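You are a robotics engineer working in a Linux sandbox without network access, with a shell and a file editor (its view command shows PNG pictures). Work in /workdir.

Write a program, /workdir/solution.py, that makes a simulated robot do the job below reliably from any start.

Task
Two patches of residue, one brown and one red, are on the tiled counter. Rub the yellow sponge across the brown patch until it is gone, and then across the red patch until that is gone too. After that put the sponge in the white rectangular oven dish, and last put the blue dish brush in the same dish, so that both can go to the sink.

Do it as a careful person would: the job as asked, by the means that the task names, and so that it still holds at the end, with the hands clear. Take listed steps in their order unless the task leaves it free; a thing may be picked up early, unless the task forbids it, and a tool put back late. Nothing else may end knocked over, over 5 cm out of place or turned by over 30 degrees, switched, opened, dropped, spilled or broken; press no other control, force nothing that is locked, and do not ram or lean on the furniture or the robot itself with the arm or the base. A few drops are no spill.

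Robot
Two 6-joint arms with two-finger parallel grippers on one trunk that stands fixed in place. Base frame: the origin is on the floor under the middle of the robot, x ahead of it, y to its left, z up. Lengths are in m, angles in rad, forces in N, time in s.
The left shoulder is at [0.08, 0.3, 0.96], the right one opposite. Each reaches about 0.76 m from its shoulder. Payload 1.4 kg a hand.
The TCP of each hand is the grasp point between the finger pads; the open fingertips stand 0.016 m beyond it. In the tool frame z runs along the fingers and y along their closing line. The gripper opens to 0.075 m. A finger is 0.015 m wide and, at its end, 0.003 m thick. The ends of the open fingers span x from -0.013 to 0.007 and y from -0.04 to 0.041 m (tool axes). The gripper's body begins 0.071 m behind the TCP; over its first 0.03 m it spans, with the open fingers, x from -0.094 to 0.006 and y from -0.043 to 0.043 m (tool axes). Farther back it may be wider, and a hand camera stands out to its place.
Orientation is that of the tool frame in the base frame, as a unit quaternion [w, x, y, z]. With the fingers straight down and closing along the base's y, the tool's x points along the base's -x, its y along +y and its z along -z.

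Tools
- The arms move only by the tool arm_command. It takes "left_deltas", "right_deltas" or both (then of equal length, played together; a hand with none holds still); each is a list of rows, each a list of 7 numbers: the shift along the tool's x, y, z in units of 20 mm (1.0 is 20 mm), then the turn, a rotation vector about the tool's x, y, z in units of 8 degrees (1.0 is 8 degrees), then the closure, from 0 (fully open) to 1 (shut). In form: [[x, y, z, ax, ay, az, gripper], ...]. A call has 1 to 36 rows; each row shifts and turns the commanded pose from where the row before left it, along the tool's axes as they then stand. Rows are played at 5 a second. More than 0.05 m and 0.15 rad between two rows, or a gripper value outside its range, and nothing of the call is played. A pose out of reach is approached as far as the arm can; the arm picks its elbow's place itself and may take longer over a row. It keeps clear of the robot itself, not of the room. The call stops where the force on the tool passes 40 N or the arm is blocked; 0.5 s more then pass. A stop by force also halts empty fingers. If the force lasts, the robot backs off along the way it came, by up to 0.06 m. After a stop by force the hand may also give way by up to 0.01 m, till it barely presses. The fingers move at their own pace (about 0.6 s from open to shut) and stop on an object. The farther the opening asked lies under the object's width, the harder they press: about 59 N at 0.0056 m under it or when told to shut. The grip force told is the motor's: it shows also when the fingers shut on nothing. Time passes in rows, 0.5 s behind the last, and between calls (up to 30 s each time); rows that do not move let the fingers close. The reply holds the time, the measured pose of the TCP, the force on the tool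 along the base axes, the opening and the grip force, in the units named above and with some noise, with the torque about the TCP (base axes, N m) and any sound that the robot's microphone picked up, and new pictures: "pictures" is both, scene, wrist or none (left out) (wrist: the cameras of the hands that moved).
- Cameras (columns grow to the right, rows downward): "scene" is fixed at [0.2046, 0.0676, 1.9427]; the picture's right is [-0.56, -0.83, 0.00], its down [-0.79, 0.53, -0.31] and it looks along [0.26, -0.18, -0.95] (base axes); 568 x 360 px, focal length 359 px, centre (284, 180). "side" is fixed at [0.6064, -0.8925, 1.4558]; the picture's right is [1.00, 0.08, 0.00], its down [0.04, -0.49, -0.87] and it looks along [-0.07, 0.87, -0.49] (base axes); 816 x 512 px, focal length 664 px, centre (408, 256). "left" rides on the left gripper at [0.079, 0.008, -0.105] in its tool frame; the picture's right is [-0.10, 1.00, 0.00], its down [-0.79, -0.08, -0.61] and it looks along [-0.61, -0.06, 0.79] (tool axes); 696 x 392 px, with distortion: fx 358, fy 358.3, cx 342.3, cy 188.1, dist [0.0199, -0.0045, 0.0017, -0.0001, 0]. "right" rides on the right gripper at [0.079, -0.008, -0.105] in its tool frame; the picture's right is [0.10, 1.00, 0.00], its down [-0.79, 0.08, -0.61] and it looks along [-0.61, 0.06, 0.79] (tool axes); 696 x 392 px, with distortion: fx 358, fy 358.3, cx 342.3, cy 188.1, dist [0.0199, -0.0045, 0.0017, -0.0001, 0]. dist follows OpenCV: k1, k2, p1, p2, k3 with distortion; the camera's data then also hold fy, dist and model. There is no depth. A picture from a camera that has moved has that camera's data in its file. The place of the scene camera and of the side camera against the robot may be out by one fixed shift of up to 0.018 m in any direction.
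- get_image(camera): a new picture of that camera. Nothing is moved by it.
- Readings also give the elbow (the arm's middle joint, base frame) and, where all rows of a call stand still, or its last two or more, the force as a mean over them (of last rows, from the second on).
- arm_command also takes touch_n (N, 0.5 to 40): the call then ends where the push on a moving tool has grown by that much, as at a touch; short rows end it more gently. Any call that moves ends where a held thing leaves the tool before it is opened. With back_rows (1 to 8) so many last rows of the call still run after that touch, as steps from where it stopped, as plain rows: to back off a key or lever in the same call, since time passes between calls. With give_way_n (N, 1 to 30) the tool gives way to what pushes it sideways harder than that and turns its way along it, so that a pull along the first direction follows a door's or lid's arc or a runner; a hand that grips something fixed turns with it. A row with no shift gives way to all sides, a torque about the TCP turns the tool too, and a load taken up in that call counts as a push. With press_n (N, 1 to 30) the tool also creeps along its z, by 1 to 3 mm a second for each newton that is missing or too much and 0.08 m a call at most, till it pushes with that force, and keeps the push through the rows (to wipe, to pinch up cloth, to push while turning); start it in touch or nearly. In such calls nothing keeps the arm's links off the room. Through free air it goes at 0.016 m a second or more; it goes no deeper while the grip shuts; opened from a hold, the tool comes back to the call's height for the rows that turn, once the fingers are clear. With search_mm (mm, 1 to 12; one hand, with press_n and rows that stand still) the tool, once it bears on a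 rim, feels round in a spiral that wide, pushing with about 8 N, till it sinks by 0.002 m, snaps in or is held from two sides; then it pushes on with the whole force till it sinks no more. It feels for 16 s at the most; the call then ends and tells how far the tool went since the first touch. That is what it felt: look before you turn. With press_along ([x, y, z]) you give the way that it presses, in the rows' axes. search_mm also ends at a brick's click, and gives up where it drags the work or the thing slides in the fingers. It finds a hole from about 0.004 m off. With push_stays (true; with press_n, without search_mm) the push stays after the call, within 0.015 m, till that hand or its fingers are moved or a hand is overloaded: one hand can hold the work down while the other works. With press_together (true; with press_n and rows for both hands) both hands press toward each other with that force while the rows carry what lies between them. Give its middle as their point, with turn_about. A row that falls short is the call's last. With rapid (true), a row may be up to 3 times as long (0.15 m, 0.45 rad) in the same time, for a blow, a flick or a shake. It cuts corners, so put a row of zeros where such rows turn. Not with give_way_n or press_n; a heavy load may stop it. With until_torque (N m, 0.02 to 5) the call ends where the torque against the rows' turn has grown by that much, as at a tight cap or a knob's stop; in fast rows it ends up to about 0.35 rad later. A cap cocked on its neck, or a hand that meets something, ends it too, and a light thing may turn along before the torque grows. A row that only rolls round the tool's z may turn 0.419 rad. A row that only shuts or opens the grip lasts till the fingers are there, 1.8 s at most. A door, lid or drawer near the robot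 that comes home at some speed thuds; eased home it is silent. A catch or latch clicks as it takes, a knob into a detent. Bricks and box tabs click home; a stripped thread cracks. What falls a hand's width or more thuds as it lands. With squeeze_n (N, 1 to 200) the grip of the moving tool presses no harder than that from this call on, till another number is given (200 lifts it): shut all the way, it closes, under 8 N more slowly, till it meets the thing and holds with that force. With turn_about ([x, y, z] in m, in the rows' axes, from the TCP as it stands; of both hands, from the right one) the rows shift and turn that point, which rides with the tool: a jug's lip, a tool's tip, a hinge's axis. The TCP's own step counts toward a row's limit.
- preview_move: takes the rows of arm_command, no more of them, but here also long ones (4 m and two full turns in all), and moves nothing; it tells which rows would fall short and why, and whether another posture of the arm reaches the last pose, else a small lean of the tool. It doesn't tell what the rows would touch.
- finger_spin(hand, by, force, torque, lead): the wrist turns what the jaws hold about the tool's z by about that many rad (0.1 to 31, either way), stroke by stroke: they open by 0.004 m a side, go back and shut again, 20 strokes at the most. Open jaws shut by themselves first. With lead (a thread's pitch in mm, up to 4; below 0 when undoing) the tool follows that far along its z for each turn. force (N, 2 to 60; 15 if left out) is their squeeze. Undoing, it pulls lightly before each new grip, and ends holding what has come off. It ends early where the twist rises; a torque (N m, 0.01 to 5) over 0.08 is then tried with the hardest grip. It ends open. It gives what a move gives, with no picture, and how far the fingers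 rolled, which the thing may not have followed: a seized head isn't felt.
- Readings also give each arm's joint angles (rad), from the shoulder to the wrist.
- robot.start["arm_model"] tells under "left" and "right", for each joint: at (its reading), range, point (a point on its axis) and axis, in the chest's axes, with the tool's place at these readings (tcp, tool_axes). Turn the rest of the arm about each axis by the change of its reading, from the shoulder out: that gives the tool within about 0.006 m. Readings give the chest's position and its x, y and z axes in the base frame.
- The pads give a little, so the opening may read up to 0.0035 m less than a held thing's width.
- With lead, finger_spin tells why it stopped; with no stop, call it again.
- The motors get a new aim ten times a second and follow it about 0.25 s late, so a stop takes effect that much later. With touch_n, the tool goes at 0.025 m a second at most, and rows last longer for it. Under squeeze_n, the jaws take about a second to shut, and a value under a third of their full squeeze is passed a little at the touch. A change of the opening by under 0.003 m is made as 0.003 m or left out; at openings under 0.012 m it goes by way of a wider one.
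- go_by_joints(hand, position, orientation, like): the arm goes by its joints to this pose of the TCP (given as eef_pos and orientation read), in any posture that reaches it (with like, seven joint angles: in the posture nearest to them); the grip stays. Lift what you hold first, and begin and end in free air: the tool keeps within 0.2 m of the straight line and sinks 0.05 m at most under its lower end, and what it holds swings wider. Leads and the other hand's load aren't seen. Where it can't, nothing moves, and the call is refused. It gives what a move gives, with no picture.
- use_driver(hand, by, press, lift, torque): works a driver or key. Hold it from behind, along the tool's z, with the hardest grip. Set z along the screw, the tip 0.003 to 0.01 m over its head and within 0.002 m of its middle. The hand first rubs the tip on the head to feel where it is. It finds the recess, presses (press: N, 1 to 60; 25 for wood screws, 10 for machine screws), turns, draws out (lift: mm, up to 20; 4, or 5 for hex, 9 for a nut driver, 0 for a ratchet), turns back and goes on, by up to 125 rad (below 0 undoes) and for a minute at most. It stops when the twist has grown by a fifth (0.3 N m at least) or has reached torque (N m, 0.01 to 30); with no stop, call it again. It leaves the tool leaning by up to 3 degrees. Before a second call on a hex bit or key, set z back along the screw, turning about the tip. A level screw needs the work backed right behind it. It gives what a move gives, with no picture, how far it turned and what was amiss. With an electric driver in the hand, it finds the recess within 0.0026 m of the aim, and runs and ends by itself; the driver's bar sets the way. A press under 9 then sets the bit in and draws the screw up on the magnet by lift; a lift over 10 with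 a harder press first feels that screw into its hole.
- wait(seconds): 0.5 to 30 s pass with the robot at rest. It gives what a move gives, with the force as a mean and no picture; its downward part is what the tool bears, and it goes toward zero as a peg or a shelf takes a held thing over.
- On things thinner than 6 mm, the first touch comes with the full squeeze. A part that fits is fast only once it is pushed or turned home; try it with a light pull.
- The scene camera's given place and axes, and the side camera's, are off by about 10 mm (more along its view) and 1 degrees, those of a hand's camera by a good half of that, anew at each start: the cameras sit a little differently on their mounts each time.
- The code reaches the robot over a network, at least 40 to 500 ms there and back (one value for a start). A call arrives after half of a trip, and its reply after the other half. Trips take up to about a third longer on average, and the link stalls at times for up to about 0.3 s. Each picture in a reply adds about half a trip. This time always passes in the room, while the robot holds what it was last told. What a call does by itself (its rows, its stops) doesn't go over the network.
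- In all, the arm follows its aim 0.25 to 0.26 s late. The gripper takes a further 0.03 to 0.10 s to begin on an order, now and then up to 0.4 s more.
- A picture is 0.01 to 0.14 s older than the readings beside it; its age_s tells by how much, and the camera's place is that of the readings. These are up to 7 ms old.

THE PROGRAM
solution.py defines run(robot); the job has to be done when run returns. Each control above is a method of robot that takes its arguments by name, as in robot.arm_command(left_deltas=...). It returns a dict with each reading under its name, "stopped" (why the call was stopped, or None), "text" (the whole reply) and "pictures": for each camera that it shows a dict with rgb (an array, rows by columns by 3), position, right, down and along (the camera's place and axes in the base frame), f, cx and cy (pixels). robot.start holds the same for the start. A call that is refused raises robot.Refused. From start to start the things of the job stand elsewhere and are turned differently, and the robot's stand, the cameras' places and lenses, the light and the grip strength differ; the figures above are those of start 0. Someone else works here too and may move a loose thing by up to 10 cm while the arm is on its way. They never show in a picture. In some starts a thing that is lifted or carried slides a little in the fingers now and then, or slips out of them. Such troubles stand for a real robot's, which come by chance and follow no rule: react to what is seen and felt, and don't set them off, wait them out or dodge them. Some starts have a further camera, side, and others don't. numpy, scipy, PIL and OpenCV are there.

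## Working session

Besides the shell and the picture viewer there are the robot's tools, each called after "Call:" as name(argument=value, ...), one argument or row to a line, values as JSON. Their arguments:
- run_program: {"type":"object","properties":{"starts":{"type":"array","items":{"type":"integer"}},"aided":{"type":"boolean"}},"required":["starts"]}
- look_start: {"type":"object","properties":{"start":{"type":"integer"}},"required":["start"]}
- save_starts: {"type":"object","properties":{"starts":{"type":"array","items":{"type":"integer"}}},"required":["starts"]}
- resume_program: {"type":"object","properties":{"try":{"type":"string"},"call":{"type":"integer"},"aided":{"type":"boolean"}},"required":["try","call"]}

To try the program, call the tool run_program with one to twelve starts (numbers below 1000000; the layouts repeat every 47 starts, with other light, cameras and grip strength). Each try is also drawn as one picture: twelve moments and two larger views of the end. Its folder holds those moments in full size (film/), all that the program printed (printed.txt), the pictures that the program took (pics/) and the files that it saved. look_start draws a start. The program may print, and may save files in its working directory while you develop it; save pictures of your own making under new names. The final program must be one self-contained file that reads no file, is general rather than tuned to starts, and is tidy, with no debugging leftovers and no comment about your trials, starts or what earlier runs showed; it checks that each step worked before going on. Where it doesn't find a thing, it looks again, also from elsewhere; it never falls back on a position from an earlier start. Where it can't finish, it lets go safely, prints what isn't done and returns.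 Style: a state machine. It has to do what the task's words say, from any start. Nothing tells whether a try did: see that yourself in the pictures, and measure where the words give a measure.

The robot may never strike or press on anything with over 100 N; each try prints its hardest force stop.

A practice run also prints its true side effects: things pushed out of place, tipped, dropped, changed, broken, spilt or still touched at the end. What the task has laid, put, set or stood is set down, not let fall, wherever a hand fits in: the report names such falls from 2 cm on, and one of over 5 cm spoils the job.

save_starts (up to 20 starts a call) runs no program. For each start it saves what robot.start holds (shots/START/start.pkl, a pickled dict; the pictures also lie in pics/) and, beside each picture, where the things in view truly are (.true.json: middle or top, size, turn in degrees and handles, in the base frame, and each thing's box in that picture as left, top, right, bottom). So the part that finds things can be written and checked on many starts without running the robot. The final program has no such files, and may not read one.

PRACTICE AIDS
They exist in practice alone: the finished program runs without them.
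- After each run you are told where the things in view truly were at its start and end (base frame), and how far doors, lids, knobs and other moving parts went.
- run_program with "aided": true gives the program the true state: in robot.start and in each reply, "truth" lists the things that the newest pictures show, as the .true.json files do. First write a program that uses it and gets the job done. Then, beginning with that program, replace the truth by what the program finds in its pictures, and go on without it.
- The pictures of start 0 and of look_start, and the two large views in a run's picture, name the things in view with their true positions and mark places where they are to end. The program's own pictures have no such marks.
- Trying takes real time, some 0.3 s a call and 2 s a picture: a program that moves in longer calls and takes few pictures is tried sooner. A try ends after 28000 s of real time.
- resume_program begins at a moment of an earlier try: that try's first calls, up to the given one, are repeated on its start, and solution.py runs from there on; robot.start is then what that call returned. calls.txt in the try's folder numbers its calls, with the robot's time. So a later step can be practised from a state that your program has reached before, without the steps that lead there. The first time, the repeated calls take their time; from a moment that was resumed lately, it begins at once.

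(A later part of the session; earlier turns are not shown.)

```bash
cd /workdir && cat src/0_head.py src/d_plan.py
```

```text
"""Wipe two patches off a tiled counter with the sponge, then put sponge and brush in the oven dish.

The tiling is the ruler: every camera is placed by the grout lines that it sees, which also
shows how far each arm's readings are off. Grasps, strokes and places in the dish are chosen
from many candidates by reach and clearance. The state machine at the end does the steps in
their order and checks each of them. Lengths are in metres and angles in radians.
"""

from collections import Counter, namedtuple
from enum import Enum, auto

import cv2
import numpy as np
from scipy.ndimage import median_filter
from scipy.optimize import least_squares
from scipy.spatial.transform import Rotation

# The counter: its height, the tiles' pitch and the depth of the first row of tiles.
COUNTER_HEIGHT = 0.912
TILE = 0.1524
FRONT_ROW = 0.175

# The things. Each has its own frame, with x along it and the origin under its middle.
SPONGE = np.array([0.09, 0.06, 0.032])
DISH_HALF, DISH_CORNER, DISH_HEIGHT = np.array([0.15, 0.11]), 0.03, 0.06
DISH_HANDLES_HALF = np.array([0.175, 0.06])
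DISH_FLOOR_HALF, DISH_FLOOR = np.array([0.122, 0.082]), 0.006
DISH_WALL = np.array([[-0.028, -0.018, -0.004], [DISH_FLOOR, 0.018, DISH_HEIGHT]])  # way out from the rim, height
BRUSH_SPINE = np.array([[-0.118, -0.07, 0.0, 0.04, 0.075, 0.1],  # way along it
                        [0.007, 0.012, 0.023, 0.029, 0.03, 0.027],  # height
                        [0.007, 0.0105, 0.008, 0.006, 0.007, 0.018]])  # radius
BRUSH_HEAD = BRUSH_SPINE[0, -1]
BRISTLES = np.array([[BRUSH_HEAD + x, y, 0.012, 0.012] for x, y in ((0.013, 0), (-0.013, 0), (0, 0.013), (0, -0.013))])

# The arms. Joints: swing, shoulder, elbow, wrist pitch, wrist side, wrist roll.
FULL_OPENING = 0.075
SHOULDER_OFFSET, UPPER_ARM, FOREARM, WRIST_LINK = 0.02, 0.264, 0.2522, 0.074
WRIST_TO_TCP = np.array([0.044, 0.0, 0.1663])
JOINT_LOW = np.array([-2.5, -1.5, 0.29, 1.39, -1.5, -2.05])
JOINT_HIGH = np.array([2.5, 2.0, 2.8, 4.4, 1.5, 2.05])
JOINT_LAG = np.array([0.004, 0.009, 0.009, 0.006, 0.008, 0.005])
ERROR_SPREAD = np.array([0.014, 0.014, 0.017] + [0.012, 0.012, 0.018, 0.04, 0.04, 0.04] + [0.0012] * 3 + [0.008] * 3)
POSE_PLAY = np.array([0.001] * 3 + [0.004] * 3)
FINGERTIP = np.array([0.006, 0.0017, 0.014])
FINGER = np.array([[0.007, 0, 0.016], [0.007, 0.003, 0.016], [-0.008, 0, 0.016], [-0.008, 0.003, 0.016],
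                   [0.013, 0, -0.06], [0.013, 0.025, -0.06], [-0.05, 0, -0.035], [-0.05, 0.012, -0.06]])


# --------------------------------------------------------------------------
# Planning
#
# A hold is the hand's pose in the frame of the thing that it grips. Each plan is
# the cheapest of many candidates; a cost of 1 is a noticeable inconvenience.
# --------------------------------------------------------------------------

Plan = namedtuple("Plan", "cost arm angles hold thing opening", defaults=(None,) * 5)
NO_PLAN = Plan(np.inf)
REGRASP_COST = 3.0


def cheapest(plans):
    return min(plans, key=lambda plan: plan.cost, default=NO_PLAN)


def short_of(value, wanted, least):
    """0 from the wanted value up, 1 at the least bearable one."""
    return (np.maximum(wanted - value, 0) / (wanted - least)) ** 2


def joint_gap(level, upright):
    """Distance from a solid, given the distances from its sides and from its top."""
    return np.hypot(np.maximum(level, 0), np.maximum(upright, 0)) + np.minimum(np.maximum(level, upright), 0)


class Ground:
    """The counter and what is on it, as far as it is known."""

    def __init__(self):
        self.dish, self.things, self.patches = None, {}, {}
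        self.grid = level_grid([0.25, 0.0], 0.9, 0.005, 0.03)
        self.clutter = np.ones(self.grid.shape[:2], np.float32)

    def hulls(self):
        hulls = [thing.hull for thing in self.things.values()]
        if self.dish is not None:
            hulls.append(self.dish.apply(block(np.append(2 * DISH_HALF + [0.03, 0], DISH_HEIGHT))))
        return hulls

    def map_clutter(self, view):
        """Note how far each place is from the dark things that are no part of the job."""
        dark = tidy(colours(view)[2] < -0.7, 5) & view.usable
        for points in self.hulls() + list(self.patches.values()):
            dark &= ~view.outline(points, 5)
        taken = (view.sample(dark.astype(np.float32), self.grid) > 0.5) & (self.grid[..., 0] > 0.02)
        self.clutter = 0.005 * cv2.distanceTransform((~taken).astype(np.uint8), cv2.DIST_L2, 3).clip(0, 200)

    def rim_gap(self, points):
        """Level distance from the dish's outline; below 0 is over the dish."""
        if self.dish is None:
            return np.ones(points.shape[:-1])
        return rectangle_gap(self.dish.local(points), DISH_HALF, DISH_CORNER)

    def floor(self, points):
        return np.where(self.rim_gap(points) < 0, DISH_FLOOR, 0.0)

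    def under(self, flat):
        return flat.shifted(self.floor(flat.p) * UP)

    def walls_before(self, view, place):
        """The pixels in which a wall of the dish may hide a thing that lies at a place."""
        at_rim, at_floor = (self.rim_gap(view.on_level(view.pixels, level)) for level in (DISH_HEIGHT, 0.0))
        return (at_rim > -0.008) & (at_floor < 0) if self.rim_gap(place) < 0 else (at_rim < 0.004) & (at_floor > 0)

    def gap(self, points, without=None):
        """Distance of points from everything but the counter and one of the things."""
        z = points[..., 2]
        cell = np.clip(((points - self.grid[0, 0])[..., :2] / 0.005).round().astype(int), 0, len(self.grid) - 1)
        gap = joint_gap(self.clutter[cell[..., 0], cell[..., 1]], z - 0.06) + 0.002
        if self.dish is not None:
            out = self.rim_gap(points)
            wall = np.maximum(np.interp(z, DISH_WALL[1], DISH_WALL[0]) - out, out)
            handles = np.maximum(rectangle_gap(self.dish.local(points), DISH_HANDLES_HALF, 0.015), -out)
            gap = np.minimum(gap, joint_gap(np.minimum(wall, handles), z - DISH_HEIGHT))
        for name, thing in self.things.items():
            if name != without:
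                gap = np.minimum(gap, self.thing_gap(thing, points))
        return gap

    @staticmethod
    def thing_gap(thing, points):
        local = thing.pose.local(points)
        if thing.size is not None:
            return joint_gap(rectangle_gap(local, thing.size[:2] / 2, 0.005), local[..., 2] - thing.size[2])
        along = np.clip(local[..., 0], BRUSH_SPINE[0, 0], BRUSH_SPINE[0, -1])
        height, radius = (np.interp(along, BRUSH_SPINE[0], row) for row in BRUSH_SPINE[1:])
        level = np.hypot(local[..., 0] - along, local[..., 1]) - np.where(along > 0.075, 0.025, radius)
        return joint_gap(level, local[..., 2] - height - radius)

    def clearance(self, poses, beads, without=None):
        """For each pose, how near some balls come to the things around and to the floor."""
        points = poses.apply(beads[:, :3])
        return ((self.gap(points, without) - beads[:, 3]).min(-1),
                (points[..., 2] - self.floor(points) - beads[:, 3]).min(-1))

    def rest(self, flat, beads):
        """How a long thing comes to rest at some level poses, on the counter, the dish or the sponge."""
        points, radius = flat.apply(beads[:, :3]), beads[:, 3]
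        out = self.rim_gap(points)
        top = np.where(out < radius / 2, np.interp(out + radius / 2, *DISH_WALL), 0.0)
        if "sponge" in self.things:
            sponge = self.things["sponge"]
            on_sponge = rectangle_gap(sponge.pose.local(points), sponge.size[:2] / 2, 0.005) < radius / 2
            top = np.maximum(top, on_sponge * (sponge.pose.p[2] + sponge.size[2]))
        pitches = np.linspace(-0.4, 0.4, 41)
        needed = (top + radius - beads[:, 2])[:, None] + pitches[:, None] * beads[:, 0]
        best = needed.max(-1).argmin(1)
        return flat @ Pose(needed.max(-1).min(1)[:, None] * UP, turn(pitches[best, None] * [0, 1, 0]))

    def spares_red(self, poses, sponge):
        """For each pose, whether the sponge keeps off the red patch while the brown one is still there."""
        if "brown" not in self.patches:
            return np.ones(len(poses.p), bool)
        return rectangle_gap(poses.inverse().apply(self.patches["red"][::5]), sponge.size[:2] / 2, 0.005).min(1) > 0.025

    def holds(self, thing):
        """True if a thing lies down inside the dish."""
        beads = thing.beads
        points = thing.pose.apply(beads[:, :3])
        return bool((self.rim_gap(points) + beads[:, 3] < -0.005).all() and points[:, 2].mean() < DISH_HEIGHT)


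def strain(arm, hands, opening, ground, without):
    """The cost of some hand poses by reach and clearance, and their postures."""
    angles = arm.joints(hands)
    room = arm.room(angles)
    able = room > 0.03
    cost = np.full(len(room), np.inf)
    if able.any():
        finger_gap, _ = ground.clearance(hands[able], finger_beads(opening), without)
        body_gap = np.minimum(*ground.clearance(hands[able], BODY_BEADS))
        tight = short_of(finger_gap, 0.012, 0.004) + short_of(body_gap, 0.02, 0.008)
        cost[able] = np.where((finger_gap > -0.003) & (body_gap > 0.002), tight, np.inf)
    return cost + short_of(room, 0.3, 0.08), angles


def tip_offsets(R, opening):
    """Where the fingertips' corners lie from the TCP, for some tool axes."""
    return finger_points(opening)[:, :4].reshape(-1, 3) @ np.swapaxes(R, -1, -2)


def grasps(arm, thing, ground, holds, awkward, facing, opening):
    """Plans for those of some holds that the arm can take, cheapest first."""
    cost, angles = strain(arm, thing.pose @ holds, opening, ground, thing.name)
    cost = cost + awkward
    return [Plan(cost[i], arm, angles[i], facing[i].inverse() @ holds[i], Thing(thing.pose @ facing[i], thing.size), opening)
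            for i in np.argsort(cost) if np.isfinite(cost[i])]


def wide_open(sponge):
    """An opening in which the sponge doesn't jam, even if it tilts."""
    return min(FULL_OPENING, sponge.size[1] + 0.04)


def sponge_grasps(arm, sponge, ground):
    """Ways to grip the sponge by its long sides. Their sponge faces the hand's way."""
    back, lean, offset, roll = combinations([0, np.pi], np.radians(np.arange(0, 50, 3)), [0, -0.01], [-0.07, 0, 0.07])
    R = hand_axes(back, lean, roll)
    tips = tip_offsets(R, wide_open(sponge))
    place = (offset[:, None] * heading(back) - 0.6 * tips.mean(1)) * [1, 1, 0]
    place[:, 2] = 0.005 - tips[..., 2].min(1)
    awkward = (offset / 0.015) ** 2 + (roll / 0.1) ** 2 + 0.5 * (lean / 0.7) ** 2
    return grasps(arm, sponge, ground, Pose(place, R), awkward, lying(0, 0, back), wide_open(sponge))


def brush_grasps(arm, brush, ground, by_head, skew):
    """Ways to grip the brush by its handle or its round head, with the fingertips well under that.

    A round part springs out of a shallow pinch. Jaws that shut askew on the handle turn it square to them.
    """
    offsets = [BRUSH_HEAD] if by_head else np.arange(-0.085, 0.07, 0.015)
    back, lean, offset, roll = combinations([0, np.pi], np.radians(np.arange(0, 52, 3)), offsets,
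                                            np.radians(np.arange(-16, 17, 8)))
    R, opening = hand_axes(back + skew, lean, roll), min(FULL_OPENING, 0.048 + 0.06 * abs(skew) + by_head)
    spine = np.column_stack([offset, 0 * offset, np.interp(offset, *BRUSH_SPINE[:2])])
    tips = brush.pose.apply(spine[:, None] + tip_offsets(R, 0.04 if by_head else 0.018))
    depth = np.minimum((tips[..., 2] - ground.floor(tips)).min(1) / -R[:, 2, 2] - 0.001, 0.0 if by_head else 0.016)
    holds, fingers = Pose(spine + depth[:, None] * R[..., 2], R), finger_beads(opening)
    play = (ground.thing_gap(brush, (brush.pose @ holds).apply(fingers[:, :3])) - fingers[:, 3]).min(1)
    awkward = (((offset - 0.005) / 0.06) ** 2 + (roll / 0.18) ** 2 + 0.5 * (lean / 0.7) ** 2
               + short_of(depth, 0.004, -0.004) + np.where(play > 0.002, short_of(play, 0.01, 0.006), np.inf))
    if skew and not by_head:
        swung = brush.pose @ lying(offset, 0, skew) @ lying(-offset, 0, 0)
        gap = np.minimum(ground.clearance(swung, brush.beads, "brush")[0],
                         ground.clearance(brush.pose @ squared(holds), BODY_BEADS)[0])
        awkward = awkward + 0.7 + (skew / 0.35) ** 2 + short_of(gap, 0.012, 0.007)
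    return grasps(arm, brush, ground, holds, awkward, lying(0, 0, 0 * back), opening)


def squared(hold):
    """A hold on the brush, once jaws that shut on its handle have turned that square to them."""
    above = hold.p[..., 2] - np.interp(hold.p[..., 0], *BRUSH_SPINE[:2])
    along = hold.p[..., 0] - above * hold.R[..., 0, 2] / hold.R[..., 2, 2]
    skew = np.arctan(-hold.R[..., 0, 1] / hold.R[..., 1, 1]) * (along < BRUSH_HEAD - 0.018)
    return lying(along, 0, -skew) @ lying(-along, 0, 0) @ hold


def plan_strokes(arm, hold, sponge, stain, ground):
    """Lanes that rub all of a stain with a margin, beginning farthest from the counter's edge.

    The plan's thing holds the sponge's poses in turn.
    """
    middle, plans = (stain.min(0) + stain.max(0)) / 2, []
    for yaw in np.radians(np.arange(0, 360, 10)):
        frame = lying(middle[0], middle[1], yaw)
        along, across = abs(frame.local(stain)).max(0)[:2]
        along, across = max(0.025, along + 0.002), max(0.008, across + 0.02 - 0.4 * sponge.size[1])
        lanes = np.linspace(-across, across, int(np.ceil(2 * across / (0.4 * sponge.size[1]))) + 1)
        turns = [[(-1) ** index * end, -lane, 0] for index, lane in enumerate(lanes) for end in (along, -along)]
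        places = frame.shifted(frame.apply(turns * np.copysign(1, frame.R[0])) - frame.p)
        cost, angles = strain(arm, places @ hold, 0.75 * sponge.size[1], ground, "sponge")
        if np.isfinite(cost.max()):
            gap = ground.clearance(places, sponge.beads, "sponge")[0].min()
            depth = np.ptp(places.apply(block(sponge.size))[..., 0])
            cost = cost.max() + min(3, short_of(gap, 0.01, -0.005)) + 0.2 * angles[0, 5] ** 2 + (depth / 0.25) ** 4
            plans.append(Plan(cost, arm, angles[0], hold, Thing(places, sponge.size)))
    return cheapest(plans)


def plan_laying(arm, hold, thing, places, cost, opening, ground, tips):
    """Lay a held thing at the best of some places, tipped along its length if that helps."""
    index, tip = combinations(np.arange(len(cost)), np.radians(tips))
    beads = thing.beads
    tipped = Pose(np.zeros((len(tip), 3)), turn(tip[:, None] * [0, 1, 0]))
    lift = (beads[:, 3] - tipped.apply(beads[:, :3])[..., 2]).max(1)
    places = places[index] @ tipped.shifted(lift[:, None] * UP)
    effort, angles = strain(arm, places @ hold, opening, ground, thing.name)
    cost = cost[index] + effort + (lift / 0.009) ** 2
    best = cost.argmin()
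    return Plan(cost[best], arm, angles[best], hold, Thing(places[best], thing.size), opening)


def plan_sponge_in_dish(arm, hold, sponge, ground):
    """Against a long side of the dish, best the one away from the brush, so that room is left for that."""
    brush_side = np.sign(ground.dish.local(ground.things["brush"].pose.p)[1])
    yaw, along, side, gap = combinations(np.radians(np.arange(0, 360, 10)), np.linspace(-1, 1, 9), [-1, 1],
                                         [0.002, 0.012, 0.025, 0.045])
    cover = (abs(heading(yaw)[:, :2]) * sponge.size[0] + abs(heading(yaw)[:, 1::-1]) * sponge.size[1]) / 2
    free = DISH_FLOOR_HALF - cover
    places = ground.dish @ lying(along * (free[:, 0] - 0.004), side * (free[:, 1] - gap), yaw, DISH_FLOOR)
    cost = short_of(2 * free[:, 1] - gap, 0.1, 0.05) + 0.3 * (1 - abs(along)) + 1.0 * (side == brush_side)
    near = arm.room(arm.joints(places @ hold @ Pose([0, 0, -0.06], np.eye(3)))) > -0.3
    if not near.any():
        return NO_PLAN
    return plan_laying(arm, hold, sponge, places[near], cost[near], wide_open(sponge), ground, [-24, -16, -8, 0, 10])


def brush_places(ground):
    """Where the brush can lie in the dish, and the cost of each place."""
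    x, y, yaw, back = combinations(np.linspace(-0.02, 0.02, 5), np.linspace(-0.06, 0.06, 13),
                                   np.radians(np.arange(-40, 41, 5)), [0, np.pi])
    flat, beads = ground.dish @ lying(x, y, yaw + back), Thing(None, None).beads
    points = flat.apply(beads[:, :3])
    margin = -(ground.rim_gap(points) + beads[:, 3]).max(1)
    places = ground.rest(flat, beads)
    cost = short_of(margin, 0.034, 0.018) + ((places.p[:, 2] - DISH_FLOOR) / 0.012) ** 2
    if "sponge" in ground.things:
        gap = (ground.thing_gap(ground.things["sponge"], points) - beads[:, 3]).min(1)
        cost = cost + np.minimum(short_of(gap, 0.012, 0.0), 2)
    keep = np.flatnonzero(margin > 0.016)
    keep = keep[np.argsort(cost[keep])[:300]]
    return places[keep], cost[keep]


def plan_brush_in_dish(arm, hold, brush, ground, places):
    opening = 0.04 if hold.p[0] < BRUSH_HEAD - 0.015 else 0.065
    return plan_laying(arm, hold, brush, *places, opening, ground, [-12, -6, 0, 6, 12])


def plan_draw(arm, sponge, goal, ground):
    """Press the fingertips on the sponge and draw it to a goal. The plan's thing holds its poses in turn."""
    path = chain(sponge.pose, line(sponge.pose, goal, 0.012))
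    gaps = ground.clearance(path, sponge.beads, "sponge")[0]
    if gaps.min() < min(gaps[0], 0.005) - 0.004 or not ground.spares_red(path, sponge).all():
        return NO_PLAN
    yaw, lean = combinations(np.radians(np.arange(0, 360, 15)), np.radians(np.arange(10, 54, 4)))
    R = hand_axes(yaw, lean)
    holds = Pose((sponge.size[2] - 0.005) * UP - R @ [0.004, 0, 0.016], R)
    samples = np.linspace(0, len(path.p) - 1, 4).astype(int)
    strains = [strain(arm, path[i] @ holds, 0.035, ground, "sponge") for i in samples]
    cost = np.max([cost for cost, _ in strains], 0) + 0.3 * (lean / 0.7) ** 2
    best = cost.argmin()
    return Plan(cost[best], arm, strains[0][1][best], holds[best], Thing(path, sponge.size), 0.035)


def plan_next(arm, hold, sponge, task, ground):
    """A plan for one task of the held sponge: a patch's colour, or "sponge" to put it in the dish."""
    if task == "sponge":
        return plan_sponge_in_dish(arm, hold, sponge, ground)
    return plan_strokes(arm, hold, sponge, ground.patches[task], ground)


def outlook(arm, hold, sponge, tasks, ground):
    """What the sponge's tasks will cost with a hold; those that it can't do need a new grasp."""
    costs = [plan_next(arm, hold, sponge, task, ground).cost for task in tasks if task != "brush"]
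    return min(costs[0], 3 * REGRASP_COST) + sum(min(cost, REGRASP_COST) for cost in costs[1:])


def choose_sponge_grasp(arms, sponge, tasks, ground):
    best, outlooks = NO_PLAN, {}
    for arm in arms:
        for plan in sponge_grasps(arm, sponge, ground):
            if plan.cost < best.cost:
                kind = (arm.side, round(plan.hold.R[0, 2], 3), round(plan.hold.p[0], 2))
                if kind not in outlooks:
                    outlooks[kind] = outlook(arm, plan.hold, plan.thing, tasks, ground)
                best = cheapest([best, plan._replace(cost=plan.cost + outlooks[kind])])
    return best


def choose_brush_grasp(arms, brush, ground):
    """Square across the handle if that is good enough, else also askew or by the head."""
    best, places = NO_PLAN, brush_places(ground)
    kinds = [(False, skew) for skew in (0, -0.23, 0.23, -0.45, 0.45)] + [(True, skew) for skew in np.arange(-3, 4) * 0.3]
    for kind in kinds:
        for arm in arms:
            for plan in brush_grasps(arm, brush, ground, *kind)[:120]:
                if plan.cost < best.cost:
                    laying = plan_brush_in_dish(arm, squared(plan.hold), brush, ground, places)
                    best = cheapest([best, plan._replace(cost=plan.cost + laying.cost)])
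        if best.cost < 2:
            break
    return best


def sponge_spots(arms, sponge, tasks, ground):
    """Free places on the front row of tiles, and what the sponge's tasks will cost from each."""
    x, y, yaw = combinations(np.arange(0.05, 0.15, 0.03), sponge.pose.p[1] + np.arange(-0.24, 0.25, 0.03),
                             np.radians(np.arange(0, 180, 12)))
    spots = lying(x, y, yaw)
    spots = spots[(ground.clearance(spots, sponge.beads, "sponge")[0] > 0.02) & (ground.rim_gap(spots.p) > 0)
                  & ground.spares_red(spots, sponge)]
    both_ways, cost = chain(spots, spots @ lying(0, 0, np.pi)), np.full(len(spots.p), np.inf)
    for arm in arms:
        for lean in np.radians(np.arange(12, 49, 6)):
            R = hand_axes(0.0, lean)
            hold = Pose((0.005 - (R @ FINGER[0])[2]) * UP, R)
            effort = strain(arm, both_ways @ hold, FULL_OPENING, ground, "sponge")[0].reshape(2, -1).min(0)
            if np.isfinite(effort).any():
                cost = np.minimum(cost, effort + 0.5 * (lean / 0.7) ** 2 + outlook(arm, hold, sponge, tasks, ground))
    return both_ways, np.tile(cost, 2)


def choose_draw(arms, sponge, tasks, ground):
    spots, cost = sponge_spots(arms, sponge, tasks, ground)
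    way = np.linalg.norm(spots.p - sponge.pose.p, axis=1) / 0.1 + 0.4 * abs(wrap(yaw_of(spots) - yaw_of(sponge.pose)))
    plans = [(plan_draw(arm, sponge, spots[i], ground), cost[i] + way[i])
             for i in np.argsort(cost + way)[:40] if np.isfinite(cost[i]) for arm in arms]
    return cheapest(plan._replace(cost=plan.cost + after) for plan, after in plans)
```

```bash
cd /workdir && cat src/b_find.py; cat harness.py
```

```text
# --------------------------------------------------------------------------
# Finding the things
# --------------------------------------------------------------------------

def brush_beads(count):
    """The blue part of the brush as balls (x, y, z, radius), from its handle to its head."""
    along = np.linspace(BRUSH_SPINE[0, 0], BRUSH_SPINE[0, -1], count)
    return np.column_stack([along, 0 * along] + [np.interp(along, BRUSH_SPINE[0], row) for row in BRUSH_SPINE[1:]])


def sponge_beads(size):
    radius = size.min() / 2
    x, y, z = combinations(*(np.linspace(radius, full - radius, int(full / 0.025) + 1) for full in size))
    return np.column_stack([x - size[0] / 2, y - size[1] / 2, z, np.full(len(x), radius)])


class Thing(namedtuple("Thing", "pose size")):
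    """The sponge, with its size as it lies, or the brush, with no size."""

    @property
    def name(self):
        return "brush" if self.size is None else "sponge"

    @property
    def beads(self):
        return np.vstack([brush_beads(16), BRISTLES]) if self.size is None else sponge_beads(self.size)

    @property
    def hull(self):
        if self.size is None:
            return self.pose.apply(block(np.array([0.25, 0.05, 0.045])))
        return self.pose.apply(block(self.size))

    def distance(self, other):
        """How far the ends lie from those of another sighting."""
        ends = [thing.pose.apply([[-0.05, 0, 0], [0.05, 0, 0]]) for thing in (self, other)]
        ways = (1,) if self.size is None else (1, -1)
        return min(np.linalg.norm(ends[0] - ends[1][::way], axis=1).max() for way in ways)


def colours(view):
    """Redness, blueness and lightness of each pixel, as logarithms against the tiles."""
    logs = np.log(cv2.GaussianBlur(view.rgb.astype(np.float32), (0, 0), 0.6) + 4)
    tones = np.dstack([logs[..., 0] - logs[..., 1], logs[..., 2] - logs[..., 1], logs[..., 1]])
    grid = level_grid([0.2, view.on_level(view.centre, 0.0)[1].clip(-0.2, 0.3)], 0.45, 0.008)
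    samples = view.sample(tones, grid)[view.sees(grid) & (abs(grid[..., 0] - 0.18) < 0.17)]
    if len(samples) < 50:
        samples = tones[view.usable][::50]
    return np.moveaxis(tones - np.median(samples, 0), -1, 0)


def tidy(mask, least):
    """A mask with pinholes filled and with nothing narrower than some pixels."""
    closed = cv2.morphologyEx(mask.astype(np.uint8), cv2.MORPH_CLOSE, np.ones((3, 3)))
    return cv2.morphologyEx(closed, cv2.MORPH_OPEN, np.ones((least, least))) > 0


def blobs(view, mask, least, most, near=None):
    """The parts of a mask over the counter, or near a thing, whose area (square metres) lies within bounds."""
    _, labels, stats, middles = cv2.connectedComponentsWithStats((mask & view.usable).astype(np.uint8))
    places = view.on_level(middles, 0.01)
    areas = stats[:, cv2.CC_STAT_AREA] * (view.pose.local(places)[:, 2] / view.f) ** 2
    good = (areas > least) & (areas < most) & (places[:, 0] > -0.04) & (places[:, 0] < 0.55)
    if near is None:
        good &= np.linalg.norm(places - view.pose.p, axis=1) < 3 * view.pose.p[2]
    else:
        good &= np.linalg.norm(places - near.pose.p, axis=1) < 0.13
    return [labels == index for index in np.flatnonzero(good) if index > 0]


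def fit_shape(view, mask, blob, gap, ground, settle, like):
    """Fit a shape's outline to one blob of a mask. Returns how well they overlap and the shape's pose.

    gap(pose, pixels) is the distance of pixels from the outline, below 0 inside it.
    settle(pose) is how the shape comes to rest at a level pose; like is a pose to begin with.
    """
    points = view.on_level(view.pixels[blob], 0.02)
    usable = view.usable & (mask | ~ground.walls_before(view, points.mean(0)))
    inner = cv2.erode(usable.astype(np.uint8), np.ones((5, 5)), borderValue=0) > 0
    pixels = view.pixels[blob & inner & (cv2.erode(blob.astype(np.uint8), np.ones((3, 3))) == 0)]
    if len(pixels) < 12:
        return 0.0, None
    pixels = pixels[::max(1, len(pixels) // 150)]
    low, high = pixels.min(0).astype(int), pixels.max(0).astype(int)
    pad, stride = 2 * (high - low).max(), max(1, (high - low).max() // 40)
    window = tuple(slice(max(0, low[i] - pad), high[i] + pad, stride) for i in (1, 0))
    around, coloured, seen = (image[window][usable[window]] for image in (view.pixels, mask, blob))

    def fit(place):
        rest = lying(0, 0, 0) if like is None else lying(*place).inverse() @ like
        for _ in range(3):
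            place = least_squares(lambda a: gap(lying(*a) @ rest, pixels) + 0.5, place, loss="soft_l1",
                                  x_scale=[0.01, 0.01, 0.2], max_nfev=25).x
            before, rest = rest, lying(*place).inverse() @ settle(lying(*place))
            if np.linalg.norm(rest.p - before.p) < 0.002:
                break
        pose = lying(*place) @ rest
        drawn = gap(pose, around) < 0
        return (drawn & coloured).sum() / max(1, (drawn | seen).sum()), pose

    if like is not None:
        return fit([*like.p[:2], yaw_of(like)])
    x, y = np.linalg.eigh(np.cov(points[:, :2].T))[1][:, 1]
    fits = (fit([*points.mean(0)[:2], np.arctan2(y, x) + extra]) for extra in np.radians([0, 60, 120, 180]))
    overlap, pose = max(fits, key=lambda found: found[0])
    in_view = view.sees(pose.apply([[-0.04, 0, 0.02], [0, 0, 0.02], [0.04, 0, 0.02]])[None]).sum() >= 2
    return overlap * in_view, pose


def find_sponge(view, ground, like=None):
    """The sponge, lying flat or on its side, or None. like is a sighting to refine."""
    red, blue, _ = colours(view)
    on_trim = view.on_level(view.pixels, 0.0)[..., 0] < 0.005
    least = np.where(on_trim, 0.2, 0.12)
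    if like is not None:
        least[view.outline(like.hull, 4) & ~on_trim] = 0.06  # seen at a slant, the top looks pale
    mask = tidy((-(red + blue) / 2 > least) & (red < 0.02 - 0.35 * blue), 5)
    yellow = (blue < -0.36) & (red > -0.08)

    def gap_of(corners):
        def gap(pose, pixels):
            spots = view.project(pose.apply(corners))
            hull = spots[cv2.convexHull(spots.astype(np.float32), returnPoints=False).ravel()]
            along = np.roll(hull, -1, 0) - hull
            normals = along[:, ::-1] * [1, -1] / (np.linalg.norm(along, axis=1)[:, None] + 1e-9)
            return (pixels @ normals.T - (hull * normals).sum(1)).max(1)
        return gap

    best = (0.7, None)
    for blob in blobs(view, mask, 0.0012, 0.012, like):
        sizes = [SPONGE, SPONGE[[0, 2, 1]]][:1 + (yellow[blob].mean() > 0.25)] if like is None else [like.size]
        for size, odds in zip(sizes, (1.0, 0.95)):
            overlap, pose = fit_shape(view, mask, blob, gap_of(block(size)), ground, ground.under, like and like.pose)
            if overlap * odds > best[0]:
                best = (overlap * odds, Thing(pose, size))
    return best[1]


def find_brush(view, ground, like=None):
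    """The brush, with x from its handle to its head, or None. like is a sighting to refine."""
    red, blue, _ = colours(view)
    mask = tidy((blue - red > 0.38) & (blue > 0.2), 1)
    beads, shape = brush_beads(45), Thing(None, None).beads

    def gap(pose, pixels):
        middles = pose.apply(beads[:, :3])
        radii = beads[:, 3] * view.f / np.maximum(view.pose.local(middles)[:, 2], 0.02)
        return (np.linalg.norm(pixels[:, None] - view.project(middles), axis=2) - radii).min(1)

    def settle(flat):
        return ground.rest(chain(flat), shape)[0]

    best = (0.55, None)
    for blob in blobs(view, mask, 0.0008, 0.011, like):
        overlap, pose = fit_shape(view, mask, blob, gap, ground, settle, like and like.pose)
        if overlap > best[0]:
            best = (overlap, Thing(pose, None))
    return best[1]


def find_dish(view, last=None):
    """The oven dish's pose, by its bright rim round a floor without grout lines, or None.

    last is where it was seen before; that stands unless another place fits clearly better.
    """
    grey = np.log(cv2.GaussianBlur(view.rgb.astype(np.float32).mean(2), (0, 0), 0.5) + 6)
    red, blue, _ = colours(view)
    coloured = tidy((blue - red > 0.38) | (red < -0.2), 3)
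    grey[~view.usable | (cv2.dilate(coloured.astype(np.uint8), np.ones((9, 9))) > 0)] = np.nan
    step, middle = 0.003, [0.2, 0.0] if last is None else last.p
    half = np.round((DISH_HALF - 0.002) / step).astype(int)
    flat = level_grid([0, 0], 0.65 if last is None else 0.33, step, DISH_HEIGHT)

    def rim(top, one, other):
        return np.nan_to_num(np.clip(top - one, -0.08, 0.08) + np.clip(top - other, -0.08, 0.08), nan=0.02)

    def coarse(yaw):
        grid = lying(middle[0], middle[1], yaw).apply(flat)
        level, score, lines = view.sample(grey, grid, np.nan), 0.0, 0.0
        for axis in (0, 1):
            beside = np.roll(level, 2, axis), np.roll(level, -2, axis)
            ridge = rim(level, *beside).astype(np.float32)
            ridge = np.maximum(ridge, np.maximum(np.roll(ridge, 1, axis), np.roll(ridge, -1, axis)) - 0.02)
            length = 2 * half[1 - axis] - 15
            sides = cv2.blur(ridge, (length, 1) if axis == 0 else (1, length))
            score = score + np.roll(sides, half[axis], axis) + np.roll(sides, -half[axis], axis)
            lines = lines + np.nan_to_num(np.clip(np.minimum(*beside) - level - 0.03, 0, 0.08))
        score = score / 4 - 10 * cv2.blur(lines.astype(np.float32), (2 * half[1] - 33, 2 * half[0] - 33))
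        score[(abs(grid[..., 0] - 0.22) > 0.2) | (abs(flat[..., :2]).max(-1) > flat[-1, -1, 0] - 0.16)] = -1
        best = np.unravel_index(score.argmax(), score.shape)
        return score[best], [*grid[best][:2], yaw]

    corners, normals = rounded_rectangle(DISH_HALF - 0.002, DISH_CORNER - 0.002, 4)
    around = np.concatenate([[0], np.cumsum(np.linalg.norm(np.roll(corners, -1, 0) - corners, axis=1))])
    ring = np.column_stack([np.interp(np.linspace(0, around[-1], 160), around, np.append(column, column[0]))
                            for column in np.hstack([corners, normals]).T])
    rings = np.array([np.column_stack([ring[:, :2] + out * ring[:, 2:], np.full(len(ring), DISH_HEIGHT)])
                      for out in (0, -0.006, 0.006)])

    def fine(place):
        return rim(*view.sample(grey, lying(*place).apply(rings), np.nan)).mean()

    place = max(map(coarse, np.radians(np.arange(-90, 90, 2.5))), key=lambda found: found[0])[1]
    nudges = np.column_stack(combinations(*[np.linspace(-1, 1, 5)] * 3)) * [1, 1, 6]
    for reach in (0.004, 0.002, 0.001):
        place = max(place + reach * nudges, key=fine)
    if last is not None:
        old = np.array([*last.p[:2], yaw_of(last)])
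        close = np.linalg.norm(place[:2] - old[:2]) < 0.004 and abs(wrap(place[2] - old[2], np.pi)) < 0.03
        if fine(place) > 0.04 and (close or fine(old) > fine(place) - 0.012):
            return last
    return lying(*place) if fine(place) > 0.05 else None


def find_patch(view, colour, near):
    """The points of the counter that the brown or the red patch covers, or None."""
    red, blue, _ = colours(view)
    if colour == "brown":
        mask = (red > -0.25 * blue) & (-blue > 0.7 * red) & (red - blue > 0.5)
    else:
        mask = (abs(blue) < 0.12 + 0.3 * red) & (red > 0.5)
    patches = [view.on_level(view.pixels[blob], 0.0) for blob in blobs(view, tidy(mask, 3), 0.0005, 0.008)]
    patches = [points for points in patches if np.linalg.norm(points.mean(0) - near) < 0.45]
    return min(patches, key=lambda points: np.linalg.norm(points.mean(0) - near), default=None)


def find_stains(view, middle, radius):
    """The stained points of the counter round a place, and the share of that zone that the view shows.

    A smear is redder or browner than the tiling; a speck, too small to show its colour, is darker.
    """
    red, blue, light = colours(view)
    grid = level_grid(middle, 0.13, 0.002)
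    seen = view.sees(grid) & (grid[..., 0] > -0.012)
    tint = np.ma.array(view.sample((red - 0.6 * blue).astype(np.float32), grid), mask=~seen)
    for axis in (1, 0):
        tint = tint - np.ma.median(tint, axis, keepdims=True)
    dark = view.sample((-light - 0.5 * blue).astype(np.float32), grid)
    speck = dark - np.maximum(median_filter(dark, (1, 15)), median_filter(dark, (15, 1)))
    off_grout = np.minimum(*(abs(grid[..., i] - nearest_line(grid[..., i], i)) for i in (0, 1))) > 0.007
    zone = (np.linalg.norm(grid - middle, axis=-1) < radius) & (grid[..., 0] > -0.004)
    stained = (tint.filled(0) > 0.17) | (off_grout & (speck > 0.07) & (grid[..., 0] > 0))
    return grid[zone & seen & stained], seen[zone].mean()
import sys,time,pickle,traceback
import main as M
from main import *
np.set_printoptions(precision=1,suppress=True,linewidth=220)
class Logged:
    def __init__(s,robot):
        s.r=robot;s.start=robot.start;s.Refused=robot.Refused;s.log=[('start',{},robot.start)];s.t=0;s.notes=[]
    def __getattr__(s,n):
        f=getattr(s.r,n)
        def g(**k):
            r=f(**k);s.log.append((n,k,r));s.t=r.get('time_s',s.t)
            if r.get('stopped') and not('left the tool' in r['stopped']): say(s,'  [call %d stopped: %s]'%(len(s.log)-1,r['stopped'][:90]))
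            elif r.get('stopped'): note(s,'  [call %d left-tool]'%(len(s.log)-1))
            for l in r['text'].split('\n'):
                if 'out of reach' in l or 'sound' in l or 'heard' in l: say(s,'  [call %d: %s]'%(len(s.log)-1,l[:150]))
            return r
        return g
    def truth(s,name):
        for n,k,r in reversed(s.log):
            for t in r.get('truth',[]):
                if t['name']==name: return t
def note(r,*a): r.notes.append('%3d %5.1f '%(len(r.log)-1,r.t)+' '.join(str(x) for x in a))
def say(r,*a): note(r,*a);r.brief.append(' '.join(str(x) for x in a)) if 'brief' in r.__dict__ else 0
def desc(p):
    if p is None or p.arm is None: return 'NONE'
    return '%s %.1f l%.0f r%.0f o%.0f'%(p.arm.side[0],p.cost,np.degrees(np.arctan2(abs(p.hold.R[2,0]),-p.hold.R[2,2])),np.degrees(np.arcsin(p.hold.R[2,1])),p.hold.p[0]*1000)+(' s%.0f'%np.degrees(np.arctan(-p.hold.R[0,1]/p.hold.R[1,1])) if p.thing.size is None else '')
def tdesc(t): return 'None' if t is None else '%s %.0f'%((t.pose.p*1000).round(),np.degrees(yaw_of(t.pose)))
DROP=[]
def wrapjob(robot):
    J=M.Job
    class D(J):
        def look_closely(s,arm,thing):
            r=J.look_closely(s,arm,thing);note(robot,' close',tdesc(thing),'->',tdesc(r));robot.brief.append('dS' if r is thing else 'd%s'%(r and round(r.distance(thing)*1000)));return r
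        def settle(s,arm,angles,tol):
            J.settle(s,arm,angles,tol);note(robot,' settle',(arm.pose.p-arm.poses(angles).p)*1000)
        def learn_errors(s,arm):
            r=J.learn_errors(s,arm);r or say(robot,'CALFAIL');note(robot,' cal',arm.side,r,(arm.mount.p-arm.stated_mount.p)*1000,arm.errors[:2]*1000,np.degrees(arm.errors[2:9]));return r
        def go(s,arm,path):
            d=DROP[0] if DROP else None
            if d and s.held and len(path)>8 and sys._getframe(1).f_code.co_name=='travel' and s.tasks[0]==d[0]:
                DROP.pop(0);k=int(len(path)*d[1]);J.go(s,arm,path[:k]);c=arm.closure;o=arm.opening
                arm.grip(min(.075,o+.03));robot.wait(seconds=.5);arm.grip((1-c)*.075);say(robot,'<drop %s %.2f z%.0f>'%(d[0],d[1],arm.pose.p[2]*1000));path=path[k:]
            J.go(s,arm,path)
    for st in State:
        n=st.name.lower()
        if hasattr(J,n):
            def mk(n):
                def f(s):
                    t0=time.time();note(robot,n.upper())
                    if n not in('choose','survey','calibrate','inspect','lift'): robot.brief.append(n[:4].upper())
                    r=getattr(J,n)(s)
                    if n=='choose': say(robot,'['+desc(s.plan)+']')
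                    if n=='review': note(robot,' dish',s.ground.dish.p*1000,round(np.degrees(yaw_of(s.ground.dish))),{k:tdesc(t) for k,t in s.ground.things.items()},s.tasks)
                    if n in('take','wipe') and s.held: note(robot,' grip',s.held.arm.opening,s.held.arm.grip_force);robot.brief.append('g%.0f'%s.held.arm.grip_force)
                    note(robot,' real %.0fs'%(time.time()-t0))
                    return r
                return f
            setattr(D,n,mk(n))
    return D
def pop_mode():
    import fcntl,os
    with open('/workdir/modes.txt','a+') as f:
        fcntl.flock(f,fcntl.LOCK_EX);f.seek(0);ls=f.read().split('\n');m=ls.pop(0) if ls else ''
        f.seek(0);f.truncate();f.write('\n'.join(ls))
    return m
def apply_mode(mode):
    for w in mode.split():
        if w=='brushonly': M.TASKS={'brush':M.TASKS['brush']}
        elif w=='nowipe': M.TASKS={k:M.TASKS[k] for k in('sponge','brush')}
        elif w=='head' or w.startswith('skew'):
            def f(arm,brush,ground,by_head,skew,g=M.brush_grasps,w=w):
                ok=by_head if w=='head' else (not by_head and abs(abs(skew)-float(w[4:]))<.01)
                return g(arm,brush,ground,by_head,skew) if ok else []
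            M.brush_grasps=f
        elif w.startswith('drop'): _,t,x=w.split(':');DROP.append((t,float(x)))
def run(robot,save=True):
    robot=Logged(robot);mode=pop_mode();robot.brief=['<%s>'%mode] if mode else [];apply_mode(mode)
    J=M.Job;M.Job=wrapjob(robot);M.print=lambda *a:say(robot,*[str(x)[:5] if str(x).startswith('Done') else x for x in a])
    try: M.run(robot)
    except Exception: print(traceback.format_exc()[-900:])
    finally:
        M.Job=J
        print(' '.join(robot.brief),'t=%.0f'%robot.t)
        if save: open('notes.txt','w').write('\n'.join(robot.notes)+'\n');pickle.dump(robot.log,open('log.pkl','wb'))
    return robot
```

```bash
cd /workdir && cat src/c_arm.py; ls; ls -d runs/* try* 2>/dev/null | tail -30
```

```text
# --------------------------------------------------------------------------
# The arms
# --------------------------------------------------------------------------

def hand_axes(yaw, lean, roll=0.0):
    """Tool axes: fingers down, leaning toward the yaw, then rolled about that heading."""
    angles = np.stack(np.broadcast_arrays(yaw, roll, np.pi - np.asarray(lean)), -1)
    return Rotation.from_euler("ZXY", angles.reshape(-1, 3)).as_matrix().reshape(angles.shape + (3,))


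def finger_points(opening):
    """Corners of the two fingers in the tool frame (2 x corners x 3)."""
    one = FINGER + [0, opening / 2, 0]
    return np.array([one * [1, -1, 1], one])


def finger_beads(opening):
    """The fingers as balls (x, y, z, radius) in the tool frame."""
    part = np.linspace(0, 1, 7)
    radius, z = 0.0015 + 0.011 * part, 0.0145 - 0.075 * part
    front = np.column_stack([0.007 + 0.006 * part - radius, opening / 2 + radius, z, radius])
    back = np.column_stack([-0.007 - 0.07 * part, opening / 2 + 0.002 + 0 * part, z, 0.002 + 0 * part])
    return np.vstack([front, back] + [edge * [1, -1, 1, 1] for edge in (front, back)])


BODY_BEADS = np.array([[x, y, -0.088, 0.02] for x in (-0.008, -0.04, -0.075) for y in (-0.03, 0, 0.03)]
                      + [[x, 0, -0.117, 0.007] for x in (0.01, 0.025, 0.04, 0.055, 0.07)]
                      + [[-0.04, 0, -0.13, 0.035], [0.088, 0, -0.117, 0.017]])


class Arm:
    """One arm: its kinematics, its camera and its motion.

    The motors' readings are off by a few degrees. The errors (stand, joint zeros,
    hand) are learnt from the grout lines that the hand's camera sees.
    """

    def __init__(self, robot, side, base):
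        self.robot, self.side, self.base = robot, side, base
        self.outward = 1 if side == "left" else -1
        self.shoulder = np.array([0.06, 0.3 * self.outward, 0.96])
        self.forget()
        self.take(robot.start)
        self.aim, self.aim_known, self.closure = self.read, True, 1 - min(1.0, self.opening / FULL_OPENING)
        self.blocked = False
        self.stated_mount = self.read.inverse() @ View(robot.start["pictures"][side]).given
        self.mount = self.stated_mount

    def forget(self):
        self.errors, self.doubt = np.zeros(len(ERROR_SPREAD)), np.diag(ERROR_SPREAD ** 2)

    def take(self, reply):
        self.readings = {name: reply[f"{self.side}_{name}"] for name in ("eef_pos", "orientation", "joint angles")}
        w, x, y, z = self.readings["orientation"]
        self.read = Pose(self.readings["eef_pos"], Rotation.from_quat([x, y, z, w]).as_matrix())
        self.angles = self.inverse(self.read)
        self.opening = reply[self.side + "_opening"]
        self.grip_force = reply[self.side + "_finger_force"]

    @property
    def grips(self):
        return self.grip_force > 1.5 and self.opening > 0.004

    # Kinematics as the motors know it, in the base frame.

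    def inverse(self, pose):
        wrist = pose.p - pose.R @ WRIST_TO_TCP - self.shoulder
        swing = np.arctan2(wrist[..., 1], wrist[..., 0])
        local = turn(-swing[..., None] * UP) @ pose.R
        x, z = local[..., 0], local[..., 2]
        lean = np.arctan2(z[..., 0], -z[..., 2])
        out = np.hypot(wrist[..., 0], wrist[..., 1]) - SHOULDER_OFFSET - WRIST_LINK * np.sin(lean)
        up = wrist[..., 2] + WRIST_LINK * np.cos(lean)
        cosine = (out ** 2 + up ** 2 - UPPER_ARM ** 2 - FOREARM ** 2) / (2 * UPPER_ARM * FOREARM)
        bend = np.arccos(np.clip(cosine, -1, 1))
        upper = np.arctan2(out, up) - np.arctan2(FOREARM * np.sin(bend), UPPER_ARM + FOREARM * np.cos(bend))
        plain = -np.stack([np.cos(lean), 0 * lean, np.sin(lean)], -1)
        roll = np.arctan2((np.cross(plain, x) * z).sum(-1), (plain * x).sum(-1))
        return np.stack([swing, upper, bend, lean + upper + bend, np.arcsin(np.clip(z[..., 1], -1, 1)), roll], -1)

    def knuckles(self, angles):
        """The places of the shoulder, the elbow and the two bends of the wrist."""
        swing, upper, bend, pitch = np.moveaxis(angles, -1, 0)[:4]
        slopes = np.stack([0 * upper + np.pi / 2, upper, upper + bend, np.pi - pitch + upper + bend], -1)[..., None]
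        links = np.sin(slopes) * heading(swing)[..., None, :] + np.cos(slopes) * UP
        return self.shoulder + np.cumsum(links * [[SHOULDER_OFFSET], [UPPER_ARM], [FOREARM], [WRIST_LINK]], -2)

    def forward(self, angles):
        swing, upper, bend, pitch, side, roll = np.moveaxis(angles, -1, 0)
        R = hand_axes(swing, pitch - upper - bend) @ turn(side[..., None] * [-1, 0, 0]) @ turn(roll[..., None] * UP)
        return Pose(self.knuckles(angles)[..., -1, :] + R @ WRIST_TO_TCP, R)

    # Kinematics with the errors taken out, in the counter frame.

    def frames(self, errors):
        stand = Pose(self.base.p + [errors[0], errors[1], 0], turn(errors[2] * UP) @ self.base.R)
        return stand, errors[3:9], Pose(errors[9:12], turn(errors[12:]))

    def poses(self, angles, errors=None):
        stand, zeros, hand = self.frames(self.errors if errors is None else errors)
        return stand @ self.forward(angles + zeros) @ hand

    def joints(self, pose):
        stand, zeros, hand = self.frames(self.errors)
        return self.inverse(stand.inverse() @ pose @ hand.inverse()) - zeros

    @staticmethod
    def room(angles):
        """How far the joints stay from their limits; below 0 is out of reach."""
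        return np.minimum(angles - JOINT_LOW, JOINT_HIGH - angles).min(-1)

    @property
    def pose(self):
        return self.poses(self.angles)

    @property
    def foot(self):
        return self.frames(self.errors)[0].apply([self.shoulder])[0] * [1, 1, 0]

    def limbs(self, angles):
        """Point sets whose hulls hold the arm, with the hand and what it may grip."""
        stand, zeros, _ = self.frames(self.errors)
        hand, cube = self.poses(angles), np.column_stack(combinations(*[[-1, 1]] * 3))
        knuckles = stand.apply(self.knuckles(angles + zeros))
        limbs = [(knuckles[i:i + 2, None] + 0.042 * cube).reshape(-1, 3) for i in range(3)]
        boxes = (([-0.04, 0, -0.11], [0.06, 0.065, 0.07]), ([0.05, 0, -0.117], [0.06, 0.02, 0.02]),
                 ([-0.015, 0, -0.015], [0.03, 0.05, 0.035]))
        return limbs + [hand.apply(middle + cube * half) for middle, half in boxes]

    def raised(self, angles, height):
        """The same posture, lifted by about some height at the shoulder alone."""
        out = np.linalg.norm((self.forward(angles).p - self.shoulder)[:2]) - SHOULDER_OFFSET
        return angles - height / out * np.eye(6)[1]

    def arc(self, first, last, step=0.03):
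        """Postures after the first, up to the last, on a straight line in joint space."""
        fine = self.poses(np.linspace(first, last, 41))
        effort = np.maximum(np.linalg.norm(np.diff(fine.p, axis=0), axis=1) / step,
                            np.linalg.norm(turn_of((fine[:-1].inverse() @ fine[1:]).R), axis=1) / 0.1)
        done = np.concatenate([[0], np.cumsum(effort + 1e-9)])
        part = np.interp(np.linspace(0, done[-1], int(done[-1]) + 2)[1:], done, np.linspace(0, 1, 41))
        return first + part[:, None] * (last - first)

    # Motion.

    def send(self, steps, **options):
        """Play steps of the commanded pose. False if the arm stopped short."""
        closure = np.full(len(steps.p), self.closure)
        rows = np.column_stack([steps.p / 0.02, np.degrees(turn_of(steps.R)) / 8, closure])
        reply = self.robot.arm_command(**{self.side + "_deltas": rows.tolist()}, **options)
        self.take(reply)
        self.blocked = bool(reply["stopped"]) and "left the tool" not in reply["stopped"]
        if reply["stopped"] or "out of reach" in reply["text"]:
            self.aim, self.aim_known = self.read, False
            return False
        return True

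    def follow(self, path):
        """Go through some postures, leading each joint by its friction. False if it stopped short."""
        travel = np.diff(path, axis=0, prepend=[self.angles])
        aims = self.forward(np.clip(path + JOINT_LAG * np.tanh(travel / 0.004), JOINT_LOW, JOINT_HIGH))
        aims = chain(*(line(self.aim if i == 0 else aims[i - 1], aims[i], 0.045) for i in range(len(path))))
        for first in range(0, len(aims.p), 36):
            stops = chain(self.aim, aims[first:first + 36])
            self.aim = stops[-1]
            if not self.send(stops[:-1].inverse() @ stops[1:]):
                return False
        return True

    def anchor(self):
        """In free air after a stop: make the commanded pose a known one again."""
        if not self.aim_known:
            position, orientation, like = self.readings.values()
            aim = self.read
            try:
                self.take(self.robot.go_by_joints(hand=self.side, position=position, orientation=orientation, like=like))
            except self.robot.Refused:
                return
            self.aim, self.aim_known = aim, True

    def grip(self, opening, **options):
        self.closure = float(np.clip(1 - opening / FULL_OPENING, 0, 1))
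        self.send(lying(np.zeros(3), 0, 0), **options)

    # The hand's camera.

    def snap(self):
        view = View(self.robot.get_image(camera=self.side)["pictures"][self.side])
        view.angles, view.opening, view.pose = self.angles, self.opening, self.pose @ self.mount
        return view

    def find_mount(self, views):
        """Place the camera on the hand by where the open fingertips show in some views."""
        light = np.max([v.rgb.max(2) / np.percentile(v.rgb.max(2), 80) for v in views], 0).astype(np.float32)
        light = cv2.GaussianBlur(light, (0, 0), 0.8)
        view, seen = views[0], []
        tips = np.array([FINGERTIP * [1, side, 1] + [0, side * view.opening / 2, 0] for side in (-1, 1)])
        view.pose = self.stated_mount
        for col, row in view.project(tips).round().astype(int):
            window = light[row - 45:row + 60, col - 50:col + 50]
            dark, bright = np.percentile(window, [4, 70])
            finger = (window < dark + 0.4 * (bright - dark)).astype(np.uint8)
            labels = cv2.connectedComponents(cv2.morphologyEx(finger, cv2.MORPH_OPEN, np.ones((3, 3))))[1]
            rows, cols = np.nonzero(labels == np.bincount(labels[-1], labels[-1] > 0).argmax())
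            seen.append([cols[rows < rows.min() + 4].mean() + col - 50, rows.min() + row - 45])

        def misses(shift):
            view.pose = self.stated_mount.shifted(shift)
            return (view.project(tips) - seen).ravel()

        fit = least_squares(misses, np.zeros(3))
        if abs(fit.fun).max() > 4 or abs(fit.x).max() > 0.022:
            return False
        self.mount = self.stated_mount.shifted(fit.x)
        return True

    def register(self, view, hidden, tries=2):
        """Give a view its true pose and learn from it. Returns the fit's merit, 0 for none.

        hidden holds point sets whose outlines cover no tiles.
        """
        hand = self.poses(view.angles)
        view.pose = hand @ self.mount
        view.usable[:] = True
        view.usable[-70:] = False
        for finger in finger_points(view.opening):
            view.usable &= ~view.outline(hand.apply(finger), 6)
        beside_fingers = view.usable.copy()
        for points in hidden:
            view.usable &= ~view.outline(points, 4)
        nudged = chain(*(self.poses(view.angles, self.errors + 1e-4 * e) for e in np.eye(len(self.errors))))
        slope = np.hstack([nudged.p - hand.p, turn_of(nudged.R @ hand.R.T)]).T / 1e-4
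        prior = slope @ self.doubt @ slope.T + np.diag(POSE_PLAY ** 2)
        fit = fit_to_grout(view, level_grid(hand.p, 0.36, 0.0015), hand.p, prior, tries)
        view.usable = beside_fingers
        if fit is None:
            return 0.0
        change, covariance, merit = fit
        gain = self.doubt @ slope.T @ np.linalg.inv(prior)
        self.errors = self.errors + gain @ change
        self.doubt = self.doubt - gain @ (prior - covariance) @ gain.T
        return merit

    def calibrate(self, views):
        """Learn the errors afresh from some views. True if they agree."""
        outcomes = []
        for first in range(len(views)):
            self.forget()
            merits = [self.register(view, [], 8) for view in views[first:] + views[:first]]
            outcomes.append((merits, self.errors, self.doubt))
        merits, self.errors, self.doubt = max(outcomes, key=lambda outcome: sum(outcome[0]))
        return sum(merit > 100 for merit in merits) >= 3


__pycache__
a.pkl
b.pkl
build.sh
dev.py
fin.py
harness.py
kin.py
looks0.pkl
looks1.pkl
main.py
modes.txt
mont.py
o1.txt
o2.txt
obs.pkl
pics
rep.py
runs
sc.pkl
sc.py
shots
solution.py
src
start0
t1.py
t10.py
t11.py
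t12.py
t13.py
t14.py
t15.py
t16.py
t17.py
t18.py
t19.py
t2.py
t20.py
t21.py
t22.py
t23.py
t24.py
t25.py
t26.py
t27.py
t28.py
t29.py
t3.py
t30.py
t31.py
t32.py
t4.py
t5.py
t6.py
t7.py
t8.py
t9.py
tb.py
tr.py
v
runs/017_start114
runs/017_start116
runs/017_start117
runs/017_start118
runs/017_start119
runs/017_start95
runs/018_start109
runs/018_start116
runs/018_start118
runs/018_start119
runs/018_start120
runs/018_start121
runs/018_start122
runs/018_start123
runs/018_start124
runs/018_start125
runs/018_start126
runs/018_start127
runs/019_start128
runs/019_start129
runs/019_start130
runs/019_start131
runs/019_start132
runs/019_start134
runs/020_start135
runs/020_start137
runs/020_start138
runs/020_start139
runs/020_start141
runs/020_start142
```

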